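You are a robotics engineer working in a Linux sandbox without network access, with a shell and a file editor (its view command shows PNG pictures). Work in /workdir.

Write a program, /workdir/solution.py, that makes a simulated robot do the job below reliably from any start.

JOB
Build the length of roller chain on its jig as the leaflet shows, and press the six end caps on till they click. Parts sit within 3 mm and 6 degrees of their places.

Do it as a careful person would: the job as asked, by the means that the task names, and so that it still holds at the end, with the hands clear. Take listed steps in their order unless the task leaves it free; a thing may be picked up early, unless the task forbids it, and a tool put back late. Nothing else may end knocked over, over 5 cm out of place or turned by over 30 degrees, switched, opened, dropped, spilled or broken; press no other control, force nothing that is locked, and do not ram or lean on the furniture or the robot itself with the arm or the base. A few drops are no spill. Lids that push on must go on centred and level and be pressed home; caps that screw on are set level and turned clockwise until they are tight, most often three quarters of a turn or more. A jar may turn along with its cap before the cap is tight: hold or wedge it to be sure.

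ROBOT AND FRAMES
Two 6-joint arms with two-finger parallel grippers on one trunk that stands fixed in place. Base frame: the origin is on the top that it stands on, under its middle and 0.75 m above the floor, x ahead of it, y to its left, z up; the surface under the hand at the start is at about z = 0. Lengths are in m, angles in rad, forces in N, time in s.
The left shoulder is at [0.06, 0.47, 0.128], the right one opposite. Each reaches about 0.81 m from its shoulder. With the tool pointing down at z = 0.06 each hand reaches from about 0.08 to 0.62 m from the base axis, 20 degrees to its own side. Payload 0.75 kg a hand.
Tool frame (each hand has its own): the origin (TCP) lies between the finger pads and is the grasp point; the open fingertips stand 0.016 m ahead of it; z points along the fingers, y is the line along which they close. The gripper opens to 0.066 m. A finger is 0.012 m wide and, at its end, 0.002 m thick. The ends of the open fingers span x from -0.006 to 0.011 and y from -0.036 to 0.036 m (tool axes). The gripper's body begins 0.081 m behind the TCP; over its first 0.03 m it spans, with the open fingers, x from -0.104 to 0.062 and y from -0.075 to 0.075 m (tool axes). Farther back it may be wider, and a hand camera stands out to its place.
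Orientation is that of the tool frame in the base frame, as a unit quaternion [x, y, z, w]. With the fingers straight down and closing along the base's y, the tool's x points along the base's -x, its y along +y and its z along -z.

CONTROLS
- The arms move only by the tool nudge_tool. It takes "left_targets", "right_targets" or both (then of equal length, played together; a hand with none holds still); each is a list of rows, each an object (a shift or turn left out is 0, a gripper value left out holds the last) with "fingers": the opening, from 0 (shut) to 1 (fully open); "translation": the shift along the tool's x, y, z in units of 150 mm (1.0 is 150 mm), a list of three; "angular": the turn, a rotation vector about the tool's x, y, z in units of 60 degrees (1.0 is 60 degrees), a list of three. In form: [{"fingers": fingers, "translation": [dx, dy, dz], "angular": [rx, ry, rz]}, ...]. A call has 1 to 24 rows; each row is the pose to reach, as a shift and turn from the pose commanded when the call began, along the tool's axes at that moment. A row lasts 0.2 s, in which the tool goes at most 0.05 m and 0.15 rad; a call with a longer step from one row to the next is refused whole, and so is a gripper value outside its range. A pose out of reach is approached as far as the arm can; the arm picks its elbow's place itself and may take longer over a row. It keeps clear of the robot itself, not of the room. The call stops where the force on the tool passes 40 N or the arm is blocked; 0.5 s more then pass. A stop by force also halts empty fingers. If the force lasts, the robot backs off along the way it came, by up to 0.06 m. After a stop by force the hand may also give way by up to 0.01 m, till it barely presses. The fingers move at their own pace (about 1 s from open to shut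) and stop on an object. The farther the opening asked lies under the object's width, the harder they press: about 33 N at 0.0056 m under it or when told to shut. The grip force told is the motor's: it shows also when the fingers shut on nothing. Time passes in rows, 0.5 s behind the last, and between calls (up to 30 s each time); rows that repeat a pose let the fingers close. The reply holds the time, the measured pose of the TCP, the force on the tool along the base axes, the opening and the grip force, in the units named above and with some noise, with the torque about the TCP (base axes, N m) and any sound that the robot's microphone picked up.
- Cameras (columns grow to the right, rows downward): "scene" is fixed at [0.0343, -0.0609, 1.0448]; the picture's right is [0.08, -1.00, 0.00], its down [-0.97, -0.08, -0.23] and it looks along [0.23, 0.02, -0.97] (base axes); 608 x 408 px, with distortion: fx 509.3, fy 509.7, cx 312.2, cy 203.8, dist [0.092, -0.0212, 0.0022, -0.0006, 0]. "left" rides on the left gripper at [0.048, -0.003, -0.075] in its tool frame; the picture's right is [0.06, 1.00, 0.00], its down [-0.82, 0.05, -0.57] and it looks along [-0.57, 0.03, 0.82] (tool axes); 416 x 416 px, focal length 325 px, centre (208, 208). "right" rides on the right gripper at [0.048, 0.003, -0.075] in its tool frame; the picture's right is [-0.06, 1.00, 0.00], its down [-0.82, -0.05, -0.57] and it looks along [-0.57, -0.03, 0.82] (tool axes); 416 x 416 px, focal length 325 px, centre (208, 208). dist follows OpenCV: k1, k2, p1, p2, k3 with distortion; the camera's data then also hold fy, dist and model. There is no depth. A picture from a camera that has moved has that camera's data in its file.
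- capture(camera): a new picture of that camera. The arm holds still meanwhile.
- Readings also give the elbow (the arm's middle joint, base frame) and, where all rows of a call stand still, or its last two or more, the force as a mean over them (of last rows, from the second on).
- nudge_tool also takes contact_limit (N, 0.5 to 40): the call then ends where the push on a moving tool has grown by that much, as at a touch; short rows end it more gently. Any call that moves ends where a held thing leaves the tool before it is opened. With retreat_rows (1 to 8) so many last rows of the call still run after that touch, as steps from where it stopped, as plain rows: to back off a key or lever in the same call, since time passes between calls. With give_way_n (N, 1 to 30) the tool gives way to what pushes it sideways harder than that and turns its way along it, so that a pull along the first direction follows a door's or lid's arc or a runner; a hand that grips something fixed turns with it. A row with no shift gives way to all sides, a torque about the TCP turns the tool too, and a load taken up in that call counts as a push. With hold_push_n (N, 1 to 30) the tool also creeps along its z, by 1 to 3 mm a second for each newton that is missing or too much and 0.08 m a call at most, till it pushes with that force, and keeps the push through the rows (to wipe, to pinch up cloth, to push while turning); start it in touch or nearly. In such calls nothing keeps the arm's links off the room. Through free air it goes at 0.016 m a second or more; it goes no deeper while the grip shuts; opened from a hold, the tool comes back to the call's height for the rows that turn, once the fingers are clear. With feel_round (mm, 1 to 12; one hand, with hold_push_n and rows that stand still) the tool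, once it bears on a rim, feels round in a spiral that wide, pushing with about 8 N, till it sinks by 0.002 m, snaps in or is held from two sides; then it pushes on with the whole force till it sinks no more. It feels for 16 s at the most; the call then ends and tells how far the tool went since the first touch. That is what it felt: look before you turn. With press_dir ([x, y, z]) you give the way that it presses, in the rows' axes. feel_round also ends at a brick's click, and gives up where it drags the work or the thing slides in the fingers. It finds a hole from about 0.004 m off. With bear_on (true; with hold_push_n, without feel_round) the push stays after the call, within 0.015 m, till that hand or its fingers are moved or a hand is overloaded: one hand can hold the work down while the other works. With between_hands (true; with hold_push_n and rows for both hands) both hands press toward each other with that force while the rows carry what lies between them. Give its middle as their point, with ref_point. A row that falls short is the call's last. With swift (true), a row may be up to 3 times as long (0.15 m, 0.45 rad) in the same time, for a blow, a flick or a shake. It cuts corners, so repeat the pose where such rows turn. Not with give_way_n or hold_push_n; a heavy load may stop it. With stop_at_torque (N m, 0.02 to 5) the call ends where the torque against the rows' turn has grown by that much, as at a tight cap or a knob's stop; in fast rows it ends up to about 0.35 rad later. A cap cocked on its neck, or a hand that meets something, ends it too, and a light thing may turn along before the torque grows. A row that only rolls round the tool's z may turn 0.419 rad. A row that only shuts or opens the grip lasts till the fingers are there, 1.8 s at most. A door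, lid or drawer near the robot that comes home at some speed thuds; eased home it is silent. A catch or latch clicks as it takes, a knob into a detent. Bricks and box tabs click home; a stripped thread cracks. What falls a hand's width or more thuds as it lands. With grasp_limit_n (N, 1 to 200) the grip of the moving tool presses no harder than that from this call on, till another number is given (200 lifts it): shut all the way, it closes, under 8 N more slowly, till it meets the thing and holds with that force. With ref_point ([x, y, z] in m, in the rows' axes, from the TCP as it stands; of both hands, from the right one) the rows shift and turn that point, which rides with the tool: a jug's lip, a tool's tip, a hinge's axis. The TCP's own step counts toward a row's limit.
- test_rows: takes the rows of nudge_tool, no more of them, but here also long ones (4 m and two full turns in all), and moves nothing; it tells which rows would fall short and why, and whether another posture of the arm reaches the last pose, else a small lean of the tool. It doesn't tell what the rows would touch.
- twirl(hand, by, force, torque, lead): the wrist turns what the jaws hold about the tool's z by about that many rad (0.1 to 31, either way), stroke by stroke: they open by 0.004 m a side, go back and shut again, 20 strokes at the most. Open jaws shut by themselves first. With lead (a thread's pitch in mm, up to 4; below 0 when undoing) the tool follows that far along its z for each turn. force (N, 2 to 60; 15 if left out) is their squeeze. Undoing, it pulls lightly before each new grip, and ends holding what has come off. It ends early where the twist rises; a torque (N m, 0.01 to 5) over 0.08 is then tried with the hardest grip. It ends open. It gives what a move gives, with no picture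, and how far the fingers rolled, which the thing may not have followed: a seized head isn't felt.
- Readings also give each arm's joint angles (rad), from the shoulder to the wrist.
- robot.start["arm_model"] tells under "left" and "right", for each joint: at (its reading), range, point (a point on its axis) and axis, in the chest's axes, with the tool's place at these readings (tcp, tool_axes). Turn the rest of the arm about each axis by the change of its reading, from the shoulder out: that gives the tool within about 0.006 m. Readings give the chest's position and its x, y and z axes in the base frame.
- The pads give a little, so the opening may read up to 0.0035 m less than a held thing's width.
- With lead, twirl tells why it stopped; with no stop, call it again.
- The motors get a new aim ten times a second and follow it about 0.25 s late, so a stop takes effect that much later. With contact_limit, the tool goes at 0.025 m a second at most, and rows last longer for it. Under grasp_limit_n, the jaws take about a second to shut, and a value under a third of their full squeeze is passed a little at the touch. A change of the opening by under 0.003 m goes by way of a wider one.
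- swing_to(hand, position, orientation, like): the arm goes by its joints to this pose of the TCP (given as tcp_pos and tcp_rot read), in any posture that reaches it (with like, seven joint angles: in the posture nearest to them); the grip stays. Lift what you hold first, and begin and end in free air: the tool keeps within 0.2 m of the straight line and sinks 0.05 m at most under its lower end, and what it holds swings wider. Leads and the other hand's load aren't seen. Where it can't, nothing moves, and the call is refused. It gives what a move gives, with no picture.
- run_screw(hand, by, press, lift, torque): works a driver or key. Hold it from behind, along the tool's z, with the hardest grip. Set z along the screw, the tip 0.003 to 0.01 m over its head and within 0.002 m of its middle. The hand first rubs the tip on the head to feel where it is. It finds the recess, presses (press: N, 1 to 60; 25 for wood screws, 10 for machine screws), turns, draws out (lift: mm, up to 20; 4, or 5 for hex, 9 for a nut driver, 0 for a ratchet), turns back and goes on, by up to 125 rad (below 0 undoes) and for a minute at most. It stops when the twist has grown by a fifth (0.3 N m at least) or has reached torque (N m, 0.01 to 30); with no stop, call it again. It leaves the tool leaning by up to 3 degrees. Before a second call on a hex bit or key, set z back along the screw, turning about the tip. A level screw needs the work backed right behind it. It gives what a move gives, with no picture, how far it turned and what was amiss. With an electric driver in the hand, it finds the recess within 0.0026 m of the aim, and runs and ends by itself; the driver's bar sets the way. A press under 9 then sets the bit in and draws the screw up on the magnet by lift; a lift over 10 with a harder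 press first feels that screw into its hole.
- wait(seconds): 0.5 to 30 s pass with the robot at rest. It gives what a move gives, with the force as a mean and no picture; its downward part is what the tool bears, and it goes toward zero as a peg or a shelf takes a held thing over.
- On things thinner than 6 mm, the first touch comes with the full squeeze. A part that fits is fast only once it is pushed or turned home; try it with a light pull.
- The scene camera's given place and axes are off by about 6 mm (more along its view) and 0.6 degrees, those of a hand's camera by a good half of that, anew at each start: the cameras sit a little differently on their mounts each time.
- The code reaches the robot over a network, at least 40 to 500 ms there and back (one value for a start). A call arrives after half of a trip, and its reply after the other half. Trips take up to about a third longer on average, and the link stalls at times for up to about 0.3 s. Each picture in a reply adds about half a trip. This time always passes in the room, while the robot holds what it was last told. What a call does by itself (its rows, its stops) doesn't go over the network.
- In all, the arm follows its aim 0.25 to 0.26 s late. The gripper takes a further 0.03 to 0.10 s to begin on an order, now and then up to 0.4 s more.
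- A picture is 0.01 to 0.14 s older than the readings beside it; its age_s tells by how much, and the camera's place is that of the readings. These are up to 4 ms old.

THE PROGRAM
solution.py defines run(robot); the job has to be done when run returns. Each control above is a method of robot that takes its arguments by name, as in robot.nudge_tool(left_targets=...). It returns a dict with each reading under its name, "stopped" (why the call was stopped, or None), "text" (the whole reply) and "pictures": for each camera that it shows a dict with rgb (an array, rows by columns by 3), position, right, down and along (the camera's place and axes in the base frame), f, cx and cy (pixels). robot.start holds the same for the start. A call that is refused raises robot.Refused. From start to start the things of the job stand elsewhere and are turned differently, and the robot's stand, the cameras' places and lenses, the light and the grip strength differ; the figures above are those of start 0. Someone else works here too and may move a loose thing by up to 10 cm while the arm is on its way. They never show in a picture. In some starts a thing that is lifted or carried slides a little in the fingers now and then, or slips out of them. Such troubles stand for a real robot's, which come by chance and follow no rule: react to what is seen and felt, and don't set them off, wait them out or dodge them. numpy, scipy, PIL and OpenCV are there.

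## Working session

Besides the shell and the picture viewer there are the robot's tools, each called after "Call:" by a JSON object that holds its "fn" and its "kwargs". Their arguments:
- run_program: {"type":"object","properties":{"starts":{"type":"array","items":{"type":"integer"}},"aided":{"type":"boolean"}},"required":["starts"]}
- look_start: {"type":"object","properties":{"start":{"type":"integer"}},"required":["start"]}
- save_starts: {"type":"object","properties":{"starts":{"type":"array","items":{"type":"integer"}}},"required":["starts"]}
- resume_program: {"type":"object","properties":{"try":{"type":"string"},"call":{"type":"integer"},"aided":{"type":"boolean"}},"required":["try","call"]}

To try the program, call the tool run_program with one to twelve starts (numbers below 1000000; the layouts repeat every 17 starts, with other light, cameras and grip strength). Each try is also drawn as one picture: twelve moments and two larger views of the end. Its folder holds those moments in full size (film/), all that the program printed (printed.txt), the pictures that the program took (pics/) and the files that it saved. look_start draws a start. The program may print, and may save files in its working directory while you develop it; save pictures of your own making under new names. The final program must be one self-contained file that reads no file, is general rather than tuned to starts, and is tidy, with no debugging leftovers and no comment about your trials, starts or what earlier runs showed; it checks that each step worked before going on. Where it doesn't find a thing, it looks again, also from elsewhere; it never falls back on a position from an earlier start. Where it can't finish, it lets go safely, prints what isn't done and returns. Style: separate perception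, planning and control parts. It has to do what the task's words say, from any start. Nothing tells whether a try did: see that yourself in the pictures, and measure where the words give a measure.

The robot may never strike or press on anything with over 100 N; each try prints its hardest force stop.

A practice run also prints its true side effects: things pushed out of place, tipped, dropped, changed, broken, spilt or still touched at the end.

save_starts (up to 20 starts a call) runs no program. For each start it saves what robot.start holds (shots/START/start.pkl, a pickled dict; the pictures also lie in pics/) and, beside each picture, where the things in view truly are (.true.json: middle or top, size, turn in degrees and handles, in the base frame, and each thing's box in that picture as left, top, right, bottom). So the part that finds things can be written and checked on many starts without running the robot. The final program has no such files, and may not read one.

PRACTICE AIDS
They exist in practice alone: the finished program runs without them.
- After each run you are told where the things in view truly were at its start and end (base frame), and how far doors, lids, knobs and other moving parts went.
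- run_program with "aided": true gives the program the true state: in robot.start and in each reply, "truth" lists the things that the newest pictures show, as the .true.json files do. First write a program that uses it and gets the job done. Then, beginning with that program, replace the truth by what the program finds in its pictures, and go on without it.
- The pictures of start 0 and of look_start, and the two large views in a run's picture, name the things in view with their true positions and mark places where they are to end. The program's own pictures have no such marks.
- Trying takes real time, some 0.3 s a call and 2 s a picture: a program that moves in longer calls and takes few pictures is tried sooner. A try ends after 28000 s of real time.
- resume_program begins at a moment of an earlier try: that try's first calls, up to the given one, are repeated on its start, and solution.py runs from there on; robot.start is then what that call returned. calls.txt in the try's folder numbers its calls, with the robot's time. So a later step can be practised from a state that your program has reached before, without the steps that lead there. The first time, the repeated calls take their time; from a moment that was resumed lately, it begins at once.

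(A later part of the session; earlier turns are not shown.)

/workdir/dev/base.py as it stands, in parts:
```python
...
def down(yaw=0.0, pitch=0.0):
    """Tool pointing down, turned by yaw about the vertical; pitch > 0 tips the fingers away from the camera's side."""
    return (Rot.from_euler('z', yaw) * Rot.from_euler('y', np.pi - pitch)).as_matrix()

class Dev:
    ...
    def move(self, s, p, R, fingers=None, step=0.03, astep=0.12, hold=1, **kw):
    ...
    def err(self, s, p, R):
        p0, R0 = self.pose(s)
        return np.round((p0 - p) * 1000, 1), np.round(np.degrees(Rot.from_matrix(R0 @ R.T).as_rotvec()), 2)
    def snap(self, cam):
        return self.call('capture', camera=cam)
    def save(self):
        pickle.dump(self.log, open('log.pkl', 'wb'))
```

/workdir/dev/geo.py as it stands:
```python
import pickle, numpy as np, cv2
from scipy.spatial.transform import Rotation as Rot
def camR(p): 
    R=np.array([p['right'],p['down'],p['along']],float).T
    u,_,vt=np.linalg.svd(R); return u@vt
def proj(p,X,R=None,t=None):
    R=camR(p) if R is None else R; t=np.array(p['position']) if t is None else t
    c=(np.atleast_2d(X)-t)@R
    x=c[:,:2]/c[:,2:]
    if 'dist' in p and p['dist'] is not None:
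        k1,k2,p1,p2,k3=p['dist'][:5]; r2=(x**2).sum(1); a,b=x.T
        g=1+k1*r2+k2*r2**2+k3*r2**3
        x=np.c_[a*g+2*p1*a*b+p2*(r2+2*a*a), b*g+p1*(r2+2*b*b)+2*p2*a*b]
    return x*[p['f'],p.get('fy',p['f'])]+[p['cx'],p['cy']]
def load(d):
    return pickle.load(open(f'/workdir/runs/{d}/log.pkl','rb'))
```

Call:
{"fn": "save_starts", "kwargs": {"starts": [17,18,19,20,21,22,23,24,25,26,27,28,29,30,31,32,33,34,36,42]}}

```text
shots/17: start.pkl, pics/000_scene.true.json, pics/000_right.true.json, pics/000_left.true.json
shots/18: start.pkl, pics/000_scene.true.json, pics/000_right.true.json, pics/000_left.true.json
shots/19: start.pkl, pics/000_scene.true.json, pics/000_right.true.json, pics/000_left.true.json
shots/20: start.pkl, pics/000_scene.true.json, pics/000_right.true.json, pics/000_left.true.json
shots/21: start.pkl, pics/000_scene.true.json, pics/000_right.true.json, pics/000_left.true.json
shots/22: start.pkl, pics/000_scene.true.json, pics/000_right.true.json, pics/000_left.true.json
shots/23: start.pkl, pics/000_scene.true.json, pics/000_right.true.json, pics/000_left.true.json
shots/24: start.pkl, pics/000_scene.true.json, pics/000_right.true.json, pics/000_left.true.json
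shots/25: start.pkl, pics/000_scene.true.json, pics/000_right.true.json, pics/000_left.true.json
shots/26: start.pkl, pics/000_scene.true.json, pics/000_right.true.json, pics/000_left.true.json
shots/27: start.pkl, pics/000_scene.true.json, pics/000_right.true.json, pics/000_left.true.json
shots/28: start.pkl, pics/000_scene.true.json, pics/000_right.true.json, pics/000_left.true.json
shots/29: start.pkl, pics/000_scene.true.json, pics/000_right.true.json, pics/000_left.true.json
shots/30: start.pkl, pics/000_scene.true.json, pics/000_right.true.json, pics/000_left.true.json
shots/31: start.pkl, pics/000_scene.true.json, pics/000_right.true.json, pics/000_left.true.json
shots/32: start.pkl, pics/000_scene.true.json, pics/000_right.true.json, pics/000_left.true.json
shots/33: start.pkl, pics/000_scene.true.json, pics/000_right.true.json, pics/000_left.true.json
shots/34: start.pkl, pics/000_scene.true.json, pics/000_right.true.json, pics/000_left.true.json
shots/36: start.pkl, pics/000_scene.true.json, pics/000_right.true.json, pics/000_left.true.json
shots/42: start.pkl, pics/000_scene.true.json, pics/000_right.true.json, pics/000_left.true.json
```

```bash
cd /workdir; python3 - <<'E'
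import json,pickle
import numpy as np
for s in [0,17,34,2,19,36,8,25,42,11,28,5,22,14,31]:
    T={}
    for c in ['scene','left','right']:
        for t in json.load(open(f'/workdir/shots/{s}/pics/000_{c}.true.json'))['things']:
            T[(t['name'],tuple(t['centre']))]=t
    d=pickle.load(open(f'shots/{s}/start.pkl','rb'))
    print('start',s,d['pictures']['scene']['position'],d['pictures']['scene']['f'],d['left_tcp_pos'],d['pictures']['left']['f'],d['pictures']['left']['rgb'].shape)
    print('  ',[(t['centre'],t['yaw'],t['tilt']) for k,t in T.items() if k[0] in ('pin link','inner link')])
from scipy.spatial.transform import Rotation as Rot
for s in range(0,17,2):
    d=pickle.load(open(f'shots/{s}/start.pkl','rb'))
    for c in ['left','right']:
        p=d['pictures'][c]
        R=Rot.from_quat(d[c+'_tcp_rot']).as_matrix()
        print(s,c,np.round(R.T@(p['position']-np.array(d[c+'_tcp_pos'])),4),np.round(R.T@p['along'],3),np.round(R.T@p['right'],3),p['f'],p['cx'],p.get('dist'), d['arm_model'][c]['point'][1], d['chest position'])
E
python3 -c "
from PIL import Image
W=Image.new('RGB',(208*8,208*4))
for i in range(16):
    for j,c in enumerate(['left','right']):
        W.paste(Image.open(f'shots/{i+8}/pics/000_{c}.png').rotate(180).resize((208,208)),((i%4*2+j)*208,(i//4)*208))
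W.save('/tmp/a.png')
"
```

```text
start 0 [ 0.0343 -0.0609  1.0448] 509.3 [0.2882, -0.001, 0.2125] 325.4 (416, 416, 3)
   [([0.425, 0.288, 0.073], -9.0, 0), ([0.433, 0.144, 0.073], 50.0, 0), ([0.374, -0.101, 0.073], 12.0, 0), ([0.216, 0.083, 0.008], 177.0, 90), ([0.323, -0.176, 0.007], -31.0, 0)]
start 17 [-0.044   0.0923  1.0942] 429.2 [0.3969, 0.4706, 0.2954] 325.4 (416, 416, 3)
   [([0.425, 0.288, 0.073], -9.0, 0), ([0.433, 0.144, 0.073], 50.0, 0), ([0.374, -0.101, 0.073], 12.0, 0), ([0.216, 0.083, 0.008], 177.0, 90), ([0.323, -0.176, 0.007], -31.0, 0)]
start 34 [ 0.0194 -0.1009  1.1083] 501.1 [0.3965, 0.4705, 0.2692] 325.4 (416, 416, 3)
   [([0.425, 0.288, 0.073], -9.0, 0), ([0.433, 0.144, 0.073], 50.0, 0), ([0.374, -0.101, 0.073], 12.0, 0), ([0.216, 0.083, 0.008], 177.0, 90), ([0.323, -0.176, 0.007], -31.0, 0)]
start 2 [ 0.2336 -0.9428  0.4488] 470.5 [0.3954, 0.4705, 0.2036] 325.4 (416, 416, 3)
   [([0.502, 0.122, 0.006], 71.0, 92), ([0.35, -0.1, 0.073], 19.0, 0), ([0.16, 0.291, 0.073], 51.0, 0), ([0.368, 0.327, 0.007], -13.0, 0), ([0.148, -0.099, 0.007], 170.0, 0)]
start 19 [-0.0827 -0.2148  1.0612] 515.2 [0.3953, 0.4708, 0.2035] 325.4 (416, 416, 3)
   [([0.502, 0.122, 0.006], 71.0, 92), ([0.35, -0.1, 0.073], 19.0, 0), ([0.16, 0.291, 0.073], 51.0, 0), ([0.368, 0.327, 0.007], -13.0, 0), ([0.148, -0.099, 0.007], 170.0, 0)]
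start 36 [ 0.1019 -0.9382  0.5038] 533.0 [0.2875, 0.0021, 0.2125] 325.4 (416, 416, 3)
   [([0.502, 0.122, 0.006], 71.0, 92), ([0.35, -0.1, 0.073], 19.0, 0), ([0.16, 0.291, 0.073], 51.0, 0), ([0.368, 0.327, 0.007], -13.0, 0), ([0.148, -0.099, 0.007], 170.0, 0)]
start 8 [-0.2938 -0.3037  0.7543] 489.8 [0.3266, 0.133, 0.2135] 325.4 (416, 416, 3)
   [([0.187, 0.262, 0.073], 42.0, 0), ([0.231, 0.48, 0.031], -83.0, 74), ([0.154, 0.148, 0.073], 53.0, 0), ([0.283, 0.356, 0.023], 19.0, 0), ([0.407, 0.206, 0.007], 120.0, 0)]
start 25 [-0.1907 -0.4956  0.6499] 439.4 [0.3155, 0.1577, 0.25] 325.4 (416, 416, 3)
   [([0.187, 0.262, 0.073], 42.0, 0), ([0.231, 0.48, 0.031], -83.0, 74), ([0.153, 0.148, 0.073], 53.0, 0), ([0.283, 0.356, 0.023], 19.0, 0), ([0.407, 0.206, 0.007], 120.0, 0)]
start 42 [-0.3156 -0.5416  0.3946] 508.5 [0.3749, 0.1818, 0.2138] 325.4 (416, 416, 3)
   [([0.187, 0.262, 0.073], 42.0, 0), ([0.231, 0.48, 0.031], -83.0, 74), ([0.153, 0.148, 0.073], 53.0, 0), ([0.283, 0.356, 0.023], 19.0, 0), ([0.407, 0.206, 0.007], 120.0, 0)]
start 11 [-0.254   0.653   1.1666] 541.9 [0.2886, -0.0007, 0.2121] 325.4 (416, 416, 3)
   [([0.408, 0.088, 0.073], 99.0, 0), ([0.078, 0.299, 0.073], -71.0, 0), ([0.344, 0.093, 0.073], -7.0, 0), ([0.389, 0.218, 0.014], 169.0, 20), ([0.374, 0.436, 0.007], -177.0, 0)]
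start 28 [-0.3202 -0.4989  0.681 ] 541.9 [0.3507, 0.0331, 0.2122] 325.4 (416, 416, 3)
   [([0.408, 0.088, 0.073], 99.0, 0), ([0.078, 0.299, 0.073], -71.0, 0), ([0.344, 0.093, 0.073], -7.0, 0), ([0.389, 0.218, 0.014], 169.0, 20), ([0.374, 0.436, 0.007], -177.0, 0)]
start 5 [-0.187  -0.1914  1.1171] 541.9 [0.3962, 0.4696, 0.2608] 325.4 (416, 416, 3)
   [([0.382, 0.288, 0.073], -90.0, 0), ([0.391, -0.038, 0.073], 57.0, 0), ([0.096, 0.067, 0.073], -100.0, 0), ([0.292, 0.326, 0.007], 78.0, 0), ([0.163, 0.278, 0.007], 117.0, 0)]
start 22 [-0.2642  0.0286  1.0958] 517.5 [0.3949, 0.4698, 0.2031] 325.4 (416, 416, 3)
   [([0.382, 0.288, 0.073], -89.0, 0), ([0.391, -0.038, 0.073], 57.0, 0), ([0.096, 0.067, 0.073], -100.0, 0), ([0.292, 0.326, 0.007], 78.0, 0), ([0.163, 0.278, 0.007], 117.0, 0)]
start 14 [0.0049 0.0902 1.0894] 450.7 [0.3766, 0.1794, 0.2139] 325.4 (416, 416, 3)
   [([0.141, 0.291, 0.073], 30.0, 0), ([0.383, 0.129, 0.073], 78.0, 0), ([0.144, 0.209, 0.073], -116.0, 0)]
start 31 [-0.1136  0.0426  1.0567] 541.9 [0.3753, 0.182, 0.2143] 325.4 (416, 416, 3)
   [([0.141, 0.291, 0.073], 30.0, 0), ([0.383, 0.129, 0.073], 78.0, 0), ([0.144, 0.209, 0.073], -116.0, 0), ([0.219, 0.528, 0.007], -78.0, 0), ([0.319, 0.531, 0.007], 133.0, 0)]
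0 left [ 0.0479 -0.0019 -0.0744] [-0.573  0.034  0.819] [0.06  0.998 0.001] 325.4 208.0 None [0.06, 0.47, 0.0] [0.0002, -0.0, 0.1279]
0 right [ 0.0477  0.0024 -0.0746] [-0.573 -0.035  0.819] [-0.06   0.998  0.001] 325.4 208.0 None [0.06, -0.47, 0.0] [0.0002, -0.0, 0.1279]
2 left [ 0.0472 -0.0017 -0.0743] [-0.573  0.035  0.818] [ 0.059  0.998 -0.002] 325.4 208.0 None [0.06, 0.47, 0.0] [-0.0001, -0.0002, 0.128]
2 right [ 0.0484  0.0021 -0.0746] [-0.573 -0.035  0.819] [-0.061  0.998  0.001] 325.4 208.0 None [0.06, -0.47, 0.0] [-0.0001, -0.0002, 0.128]
4 left [ 0.0477 -0.0016 -0.0747] [-0.574  0.036  0.818] [ 0.062  0.998 -0.   ] 325.4 208.0 None [0.06, 0.47, 0.0] [-0.0001, 0.0001, 0.1281]
4 right [ 0.0481  0.0023 -0.0747] [-0.575 -0.035  0.818] [-0.06   0.998  0.001] 325.4 208.0 None [0.06, -0.47, 0.0] [-0.0001, 0.0001, 0.1281]
6 left [ 0.0478 -0.0041 -0.0745] [-0.574  0.033  0.818] [0.059 0.998 0.001] 325.4 208.0 None [0.06, 0.47, 0.0] [0.0, -0.0, 0.128]
6 right [ 0.0481  0.0037 -0.0745] [-0.574 -0.035  0.818] [-0.061  0.998 -0.   ] 325.4 208.0 None [0.06, -0.47, 0.0] [0.0, -0.0, 0.128]
8 left [ 0.0487 -0.0027 -0.0745] [-0.575  0.036  0.818] [ 0.061  0.998 -0.002] 325.4 208.0 None [0.06, 0.47, 0.0] [-0.0, 0.0, 0.1279]
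8 right [ 0.0472  0.0026 -0.075 ] [-0.574 -0.035  0.818] [-0.06   0.998  0.   ] 325.4 208.0 None [0.06, -0.47, 0.0] [-0.0, 0.0, 0.1279]
10 left [ 0.0479 -0.0036 -0.0743] [-0.573  0.035  0.819] [ 0.06   0.998 -0.   ] 325.4 208.0 None [0.06, 0.47, 0.0] [-0.0, -0.0, 0.1281]
10 right [ 0.0476  0.0037 -0.0747] [-0.573 -0.035  0.819] [-0.06   0.998  0.001] 325.4 208.0 None [0.06, -0.47, 0.0] [-0.0, -0.0, 0.1281]
12 left [ 0.0474 -0.0038 -0.0744] [-0.574  0.033  0.818] [0.06  0.998 0.002] 325.4 208.0 None [0.06, 0.47, 0.0] [0.0, 0.0, 0.1279]
12 right [ 0.0485  0.0033 -0.0748] [-0.574 -0.036  0.818] [-0.061  0.998  0.001] 325.4 208.0 None [0.06, -0.47, 0.0] [0.0, 0.0, 0.1279]
14 left [ 0.049  -0.0024 -0.0744] [-0.575  0.034  0.818] [0.062 0.998 0.002] 325.4 208.0 None [0.06, 0.47, 0.0] [-0.0001, -0.0001, 0.128]
14 right [ 0.0472  0.0028 -0.0748] [-0.575 -0.035  0.817] [-0.059  0.998  0.001] 325.4 208.0 None [0.06, -0.47, 0.0] [-0.0001, -0.0001, 0.128]
16 left [ 0.0482 -0.0021 -0.0745] [-0.575  0.033  0.818] [0.058 0.998 0.   ] 325.4 208.0 None [0.06, 0.47, 0.0] [0.0, 0.0, 0.128]
16 right [ 0.048   0.0025 -0.0748] [-0.575 -0.036  0.818] [-0.062  0.998  0.   ] 325.4 208.0 None [0.06, -0.47, 0.0] [0.0, 0.0, 0.128]
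```

View /tmp/a.png

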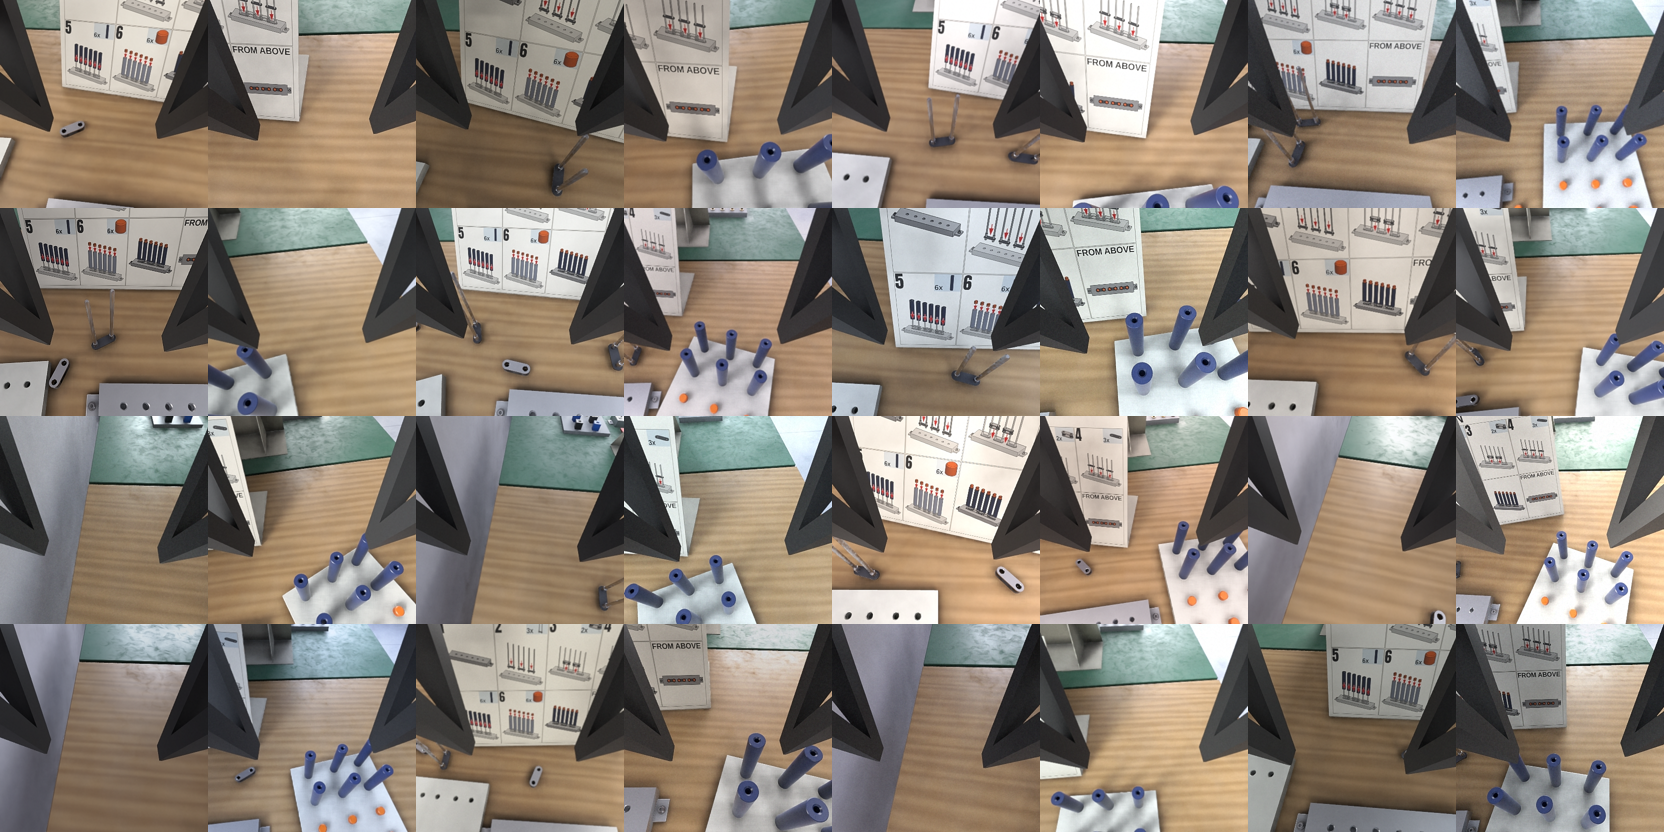

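```bash
cd /workdir; cat > /tmp/t.py <<'E'
import sys; sys.path.insert(0,'/workdir/dev')
from geo import *
np.set_printoptions(suppress=True,linewidth=200,precision=4)
def zero_model(m):
    # undo the joint readings
    ax=[np.array(a,float) for a in m['axis']]; pt=[np.array(a,float) for a in m['point']]
    T=np.eye(4); T[:3,:3]=np.array(m['tool_axes']).T; T[:3,3]=m['tcp']
    for j in range(7):
        if j==2: continue
        R=Rot.from_rotvec(-m['at'][j]*ax[j]/np.linalg.norm(ax[j])).as_matrix()
        for k in range(j+1,7):
            ax[k]=R@ax[k]; pt[k]=R@(pt[k]-pt[j])+pt[j]
        T[:3,:3]=R@T[:3,:3]; T[:3,3]=R@(T[:3,3]-pt[j])+pt[j]
    return np.array(ax),np.array(pt),T
for s in [0,3]:
    d=pickle.load(open(f'shots/{s}/start.pkl','rb'))
    for c in ['left','right']:
        a,p,T=zero_model(d['arm_model'][c]); print(np.c_[a,p]); print(T[:3])
E
python3 /tmp/t.py
```

```text
[[ 0.      0.     -1.      0.06    0.47   -0.048 ]
 [ 0.0001  1.      0.      0.06    0.47    0.    ]
 [ 0.      0.      0.      0.06    0.47    0.    ]
 [ 0.0001  1.      0.      0.1196  0.47    0.3001]
 [-0.     -0.0001 -1.      0.1195  0.47    0.5   ]
 [ 0.0002  1.     -0.      0.1195  0.4701  0.6   ]
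 [-0.     -0.     -1.      0.1195  0.47    0.7047]]
[[ 1.      0.001  -0.0008  0.1194]
 [-0.001   1.      0.      0.47  ]
 [ 0.0007  0.0001  1.      0.7997]]
[[ 0.      0.      1.      0.06   -0.47   -0.048 ]
 [ 0.      0.9999  0.      0.06   -0.47    0.    ]
 [ 0.      0.      0.      0.06   -0.47    0.    ]
 [ 0.      0.9999 -0.      0.1195 -0.47    0.3   ]
 [-0.0001  0.      1.      0.1195 -0.4699  0.5   ]
 [-0.0001  1.     -0.      0.1194 -0.47    0.6001]
 [-0.0002  0.      1.      0.1195 -0.47    0.7049]]
[[ 1.     -0.0009 -0.001   0.1193]
 [ 0.0009  1.      0.     -0.47  ]
 [ 0.0011  0.      1.      0.7999]]
[[ 0.      0.     -1.      0.06    0.47   -0.048 ]
 [ 0.      1.      0.      0.06    0.47   -0.    ]
 [ 0.      0.      0.      0.06    0.47   -0.    ]
 [ 0.      1.      0.      0.1195  0.47    0.3   ]
 [ 0.0001  0.     -1.      0.1195  0.47    0.5   ]
 [ 0.      1.      0.      0.1194  0.47    0.6   ]
 [ 0.0002  0.     -1.      0.1194  0.47    0.7047]]
[[ 1.      0.0008 -0.001   0.1193]
 [-0.0007  1.     -0.      0.47  ]
 [ 0.001   0.0001  1.      0.7997]]
[[ 0.      0.      1.      0.06   -0.47   -0.048 ]
 [ 0.      1.      0.      0.06   -0.47    0.    ]
 [ 0.      0.      0.      0.06   -0.47    0.    ]
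 [ 0.      1.      0.      0.1195 -0.47    0.3   ]
 [ 0.0001  0.0001  1.      0.1195 -0.47    0.5   ]
 [-0.      1.     -0.      0.1195 -0.47    0.6001]
 [ 0.0001 -0.      1.      0.1196 -0.47    0.7049]]
[[ 1.     -0.0009 -0.0007  0.1195]
 [ 0.0008  1.     -0.     -0.4699]
 [ 0.0007  0.      1.      0.7999]]
```

```bash
cd /workdir; cat >> dev/base.py <<'E'

SGN = dict(left=-1.0, right=1.0)
def Rz(a): c, s = np.cos(a), np.sin(a); return np.array([[c, -s, 0], [s, c, 0], [0, 0, 1.]])
def Ry(a): c, s = np.cos(a), np.sin(a); return np.array([[c, 0, s], [0, 1., 0], [-s, 0, c]])
def Rx(a): c, s = np.cos(a), np.sin(a); return np.array([[1., 0, 0], [0, c, -s], [0, s, c]])
def shoulder(s): return np.array([0.06, -0.47 * SGN[s], 0.128])
def fk(s, q, full=False):
    g = SGN[s]
    p = shoulder(s); R = Rz(g * q[0]); pts = [p, p]; axs = [np.array([0, 0, g]), R[:, 1]]
    R = R @ Ry(q[1]); p = p + R @ [0.0595, 0, 0.3]; pts.append(p); axs.append(R[:, 1])
    R = R @ Ry(q[2]); p = p + R[:, 2] * 0.3; pts.append(p); axs.append(g * R[:, 2])
    R = R @ Rz(g * q[3]); pts.append(p); axs.append(R[:, 1])
    R = R @ Ry(q[4]); pts.append(p); axs.append(g * R[:, 2])
    R = R @ Rz(g * q[5]); p = p + R[:, 2] * 0.2
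    return (p, R, np.array(pts), np.array(axs)) if full else (p, R)
def ik(s, p, R):
    g = SGN[s]
    w = np.array(p) - 0.2 * R[:, 2] - shoulder(s)
    az = np.arctan2(w[1], w[0]); r = np.hypot(w[0], w[1]); D = np.linalg.norm(w)
    a = np.hypot(0.0595, 0.3); off = np.arctan2(0.0595, 0.3)
    if D > 0.595 or D < 0.12: return None
    bend = np.arccos((D * D - a * a - 0.09) / (2 * a * 0.3))
    q2 = np.arctan2(r, w[2]) - np.arctan2(0.3 * np.sin(bend), a + 0.3 * np.cos(bend)) - off
    q4 = bend + off
    M = (Rz(az) @ Ry(q2 + q4)).T @ R
    q = np.array([g * az, q2, q4, g * np.arctan2(M[1, 2], M[0, 2]), np.arccos(np.clip(M[2, 2], -1, 1)), g * np.arctan2(M[2, 1], -M[2, 0])])
    lo = np.array([-3, -1.78, 0.1, -2.9, 0.15, -2.95]); hi = np.array([3, 1.19, 3.05, 2.9, 2.15, 2.95])
    return q if np.all((q > lo) & (q < hi)) else None
def joints(rep, s): return np.delete(np.array(rep[s + '_joint angles']), 2)
E
cat > dev/e2.py <<'E'
def run(robot):
    d = Dev(robot)
    rng = np.random.default_rng(1)
    J = np.array([0.265, 0.02, 0.02])
    d.move('right', [0.3, -0.45, 0.3], down())
    for s in ['left', 'right']:
        g = SGN[s]
        poses = []
        while len(poses) < 34:
            yaw = g * rng.uniform(-0.6, 2.2)
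            R = down(yaw, rng.uniform(-0.6, 0.6)) @ Rx(rng.uniform(-0.35, 0.35))
            look = R @ np.array([-0.57, 0, 0.82]) + R @ np.array([0.82, 0, 0.57]) * rng.uniform(0, 0.3)
            p = J + rng.normal(0, 0.015, 3) - look / np.linalg.norm(look) * rng.uniform(0.28, 0.45) - R @ [0.048, 0, -0.075]
            if p[2] < 0.2 or p[0] > 0.36 or np.hypot(*(p - 0.12 * R[:, 2])[:2]) < 0.2 or p[0] < 0.15: continue
            q = ik(s, p, R)
            if q is None or abs(q[3]) > 1.2: continue
            poses.append((q[5], p, R))
        poses.sort(key=lambda t: t[0] + rng.normal(0, 0.4))
        for _, p, R in poses:
            rep = d.move(s, p, R, step=0.045, astep=0.14, hold=2)
            d.snap(s)
        print(s, d.err(s, p, R))
        d.move(s, [0.3, -0.42 * g, 0.3], down())
    d.snap('scene')
    d.save()
E
cat dev/base.py dev/e2.py > solution.py
```

```text
(no output)
```

Call:
{"fn": "run_program", "kwargs": {"starts": [10,27,44], "aided": true}}

```text
start 10: the program ran to its end; ended at 181 s after 140 calls; force stops 0; side effects: none; picture: runs/005_start10/film.png
truly, at the start (base frame, m): pin link middle [0.38, 0.145, 0.073], turned -80.0 degrees; outer plate middle [0.206, 0.423, 0.025], turned -92.0 degrees; pin link middle [0.357, 0.01, 0.073], turned 84.0 degrees; outer plate middle [0.203, 0.353, 0.025], turned -92.0 degrees; pin link middle [0.397, 0.409, 0.073], turned -178.0 degrees; outer plate middle [0.2, 0.283, 0.025], turned -92.0 degrees; inner link middle [0.115, 0.301, 0.007], turned -21.0 degrees; inner link middle [0.192, 0.026, 0.007], turned 85.0 degrees; conveyor roller middle [0.26, -0.17, 0.07], turned -87.0 degrees; conveyor roller middle [0.264, -0.234, 0.07], turned -87.0 degrees; conveyor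 roller middle [0.267, -0.299, 0.07], turned -87.0 degrees; conveyor roller middle [0.32, -0.166, 0.07], turned -87.0 degrees; conveyor roller middle [0.323, -0.231, 0.07], turned -87.0 degrees; conveyor roller middle [0.327, -0.296, 0.07], turned -87.0 degrees; end cap middle [0.158, -0.176, 0.023], turned -87.0 degrees; end cap middle [0.162, -0.241, 0.023], turned -87.0 degrees
truly, at the end (base frame, m): pin link middle [0.38, 0.145, 0.073], turned -80.0 degrees; outer plate middle [0.206, 0.423, 0.025], turned -92.0 degrees; pin link middle [0.357, 0.01, 0.073], turned 84.0 degrees; outer plate middle [0.203, 0.353, 0.025], turned -92.0 degrees; pin link middle [0.397, 0.409, 0.073], turned -178.0 degrees; outer plate middle [0.2, 0.283, 0.025], turned -92.0 degrees; inner link middle [0.115, 0.301, 0.007], turned -21.0 degrees; inner link middle [0.192, 0.026, 0.007], turned 85.0 degrees; conveyor roller middle [0.26, -0.17, 0.07], turned -87.0 degrees; conveyor roller middle [0.264, -0.234, 0.07], turned -87.0 degrees; conveyor roller middle [0.267, -0.299, 0.07], turned -87.0 degrees; conveyor roller middle [0.32, -0.166, 0.07], turned -87.0 degrees; conveyor roller middle [0.323, -0.231, 0.07], turned -87.0 degrees; conveyor roller middle [0.327, -0.296, 0.07], turned -87.0 degrees; end cap middle [0.158, -0.176, 0.023], turned -87.0 degrees; end cap middle [0.162, -0.241, 0.023], turned -87.0 degrees
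left (array([-3. ,  2.4,  3.1]), array([-0.61, -0.39, -0.12]))
right (array([-1.1,  0.3,  2.9]), array([ 0.15, -0.41,  0.2 ]))

start 27: the program ran to its end; ended at 167 s after 140 calls; force stops 0; side effects: none; picture: runs/005_start27/film.png
truly, at the start (base frame, m): pin link middle [0.38, 0.145, 0.073], turned -80.0 degrees; outer plate middle [0.206, 0.423, 0.025], turned -92.0 degrees; pin link middle [0.357, 0.01, 0.073], turned 84.0 degrees; outer plate middle [0.203, 0.353, 0.025], turned -92.0 degrees; pin link middle [0.397, 0.409, 0.073], turned -178.0 degrees; outer plate middle [0.2, 0.283, 0.025], turned -92.0 degrees; inner link middle [0.115, 0.301, 0.007], turned -22.0 degrees; inner link middle [0.192, 0.026, 0.007], turned 85.0 degrees; conveyor roller middle [0.26, -0.17, 0.07], turned -87.0 degrees; conveyor roller middle [0.263, -0.234, 0.07], turned -87.0 degrees; conveyor roller middle [0.267, -0.299, 0.07], turned -87.0 degrees; conveyor roller middle [0.319, -0.166, 0.07], turned -87.0 degrees; conveyor roller middle [0.323, -0.231, 0.07], turned -87.0 degrees; conveyor roller middle [0.327, -0.296, 0.07], turned -87.0 degrees; end cap middle [0.158, -0.176, 0.023], turned -87.0 degrees; end cap middle [0.162, -0.241, 0.023], turned -87.0 degrees
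truly, at the end (base frame, m): pin link middle [0.38, 0.145, 0.073], turned -80.0 degrees; outer plate middle [0.206, 0.423, 0.025], turned -92.0 degrees; pin link middle [0.357, 0.01, 0.073], turned 84.0 degrees; outer plate middle [0.203, 0.353, 0.025], turned -92.0 degrees; pin link middle [0.397, 0.409, 0.073], turned -178.0 degrees; outer plate middle [0.2, 0.283, 0.025], turned -92.0 degrees; inner link middle [0.115, 0.301, 0.007], turned -22.0 degrees; inner link middle [0.192, 0.026, 0.007], turned 85.0 degrees; conveyor roller middle [0.26, -0.17, 0.07], turned -87.0 degrees; conveyor roller middle [0.263, -0.234, 0.07], turned -87.0 degrees; conveyor roller middle [0.267, -0.299, 0.07], turned -87.0 degrees; conveyor roller middle [0.319, -0.166, 0.07], turned -87.0 degrees; conveyor roller middle [0.323, -0.231, 0.07], turned -87.0 degrees; conveyor roller middle [0.327, -0.296, 0.07], turned -87.0 degrees; end cap middle [0.158, -0.176, 0.023], turned -87.0 degrees; end cap middle [0.162, -0.241, 0.023], turned -87.0 degrees
left (array([-4.7,  3.7,  4.3]), array([-0.77, -0.17, -0.  ]))
right (array([-0.6,  1.3,  4.6]), array([ 0.04, -0.42,  0.35]))

start 44: the program ran to its end; ended at 197 s after 140 calls; force stops 0; side effects: none; picture: runs/005_start44/film.png
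truly, at the start (base frame, m): pin link middle [0.38, 0.145, 0.073], turned -80.0 degrees; outer plate middle [0.206, 0.423, 0.025], turned -92.0 degrees; pin link middle [0.357, 0.01, 0.073], turned 84.0 degrees; outer plate middle [0.203, 0.353, 0.025], turned -92.0 degrees; pin link middle [0.397, 0.409, 0.073], turned -178.0 degrees; outer plate middle [0.2, 0.283, 0.025], turned -92.0 degrees; inner link middle [0.115, 0.301, 0.007], turned -22.0 degrees; inner link middle [0.192, 0.026, 0.007], turned 85.0 degrees; conveyor roller middle [0.26, -0.17, 0.07], turned -87.0 degrees; conveyor roller middle [0.263, -0.234, 0.07], turned -87.0 degrees; conveyor roller middle [0.267, -0.299, 0.07], turned -87.0 degrees; conveyor roller middle [0.319, -0.166, 0.07], turned -87.0 degrees; conveyor roller middle [0.323, -0.231, 0.07], turned -87.0 degrees; conveyor roller middle [0.327, -0.296, 0.07], turned -87.0 degrees; end cap middle [0.158, -0.176, 0.023], turned -87.0 degrees; end cap middle [0.162, -0.241, 0.023], turned -87.0 degrees
truly, at the end (base frame, m): pin link middle [0.38, 0.145, 0.073], turned -80.0 degrees; outer plate middle [0.206, 0.423, 0.025], turned -92.0 degrees; pin link middle [0.357, 0.01, 0.073], turned 84.0 degrees; outer plate middle [0.203, 0.353, 0.025], turned -92.0 degrees; pin link middle [0.397, 0.409, 0.073], turned -178.0 degrees; outer plate middle [0.2, 0.283, 0.025], turned -92.0 degrees; inner link middle [0.115, 0.301, 0.007], turned -22.0 degrees; inner link middle [0.192, 0.026, 0.007], turned 85.0 degrees; conveyor roller middle [0.26, -0.17, 0.07], turned -87.0 degrees; conveyor roller middle [0.263, -0.234, 0.07], turned -87.0 degrees; conveyor roller middle [0.267, -0.299, 0.07], turned -87.0 degrees; conveyor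 roller middle [0.319, -0.166, 0.07], turned -87.0 degrees; conveyor roller middle [0.323, -0.231, 0.07], turned -87.0 degrees; conveyor roller middle [0.327, -0.296, 0.07], turned -87.0 degrees; end cap middle [0.158, -0.176, 0.023], turned -87.0 degrees; end cap middle [0.162, -0.241, 0.023], turned -87.0 degrees
left (array([-2.3,  2.2,  3.3]), array([-0.85, -0.31,  0.03]))
right (array([ 0.1, -0.2,  2.6]), array([-0.1 , -0.04,  0.45]))
```

```bash
cd /workdir; cat >> dev/geo.py <<'E'
def shots(d):
    """(camera, picture, last readings, previous readings, truth) for each capture."""
    L=load(d); out=[]; last=L[0][2]; prev=last
    for n,kw,r in L:
        if n=='capture': out.append((kw['camera'],r['pictures'][kw['camera']],last,prev,r.get('truth')))
        elif 'left_tcp_pos' in r: prev=last; last=r
    return out
def tile(ims,cols,out='/tmp/a.png'):
    h,w=ims[0].shape[:2]; rows=(len(ims)+cols-1)//cols
    W=np.zeros((rows*h,cols*w,3),np.uint8)
    for i,m in enumerate(ims): W[i//cols*h:i//cols*h+m.shape[0],i%cols*w:i%cols*w+m.shape[1]]=m if m.ndim==3 else m[...,None]
    cv2.imwrite(out,W[...,::-1])
E
cat > /tmp/t.py <<'E'
import sys; sys.path.insert(0,'/workdir/dev')
from geo import *
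ims=[]
for d in ['005_start10','005_start27','005_start44']:
  S=shots(d)
  for i in [2,14,30,50]:
    c,p,r,_,tr=S[i]
    im=p['rgb'].copy()
    for t in tr:
        X=np.array(t['centre']); X[2]=t['foot_top_z'][1]
        y=np.radians(t['yaw']); e=np.array([np.cos(y),np.sin(y),0])*0.016
        P=[X+e,X-e] if t['size'][0]>0.03 else [X]
        if t['name']=='pin link': P+=[x*[1,1,0]+[0,0,0.012] for x in P]
        for u in proj(p,np.array(P)):
            if np.abs(u).max()<1000: cv2.circle(im,tuple(np.round(u).astype(int)),2,(0,255,0),-1)
    ims.append(im[::-1,::-1])
tile(ims,4)
E
python3 /tmp/t.py
```

```text
(no output)
```

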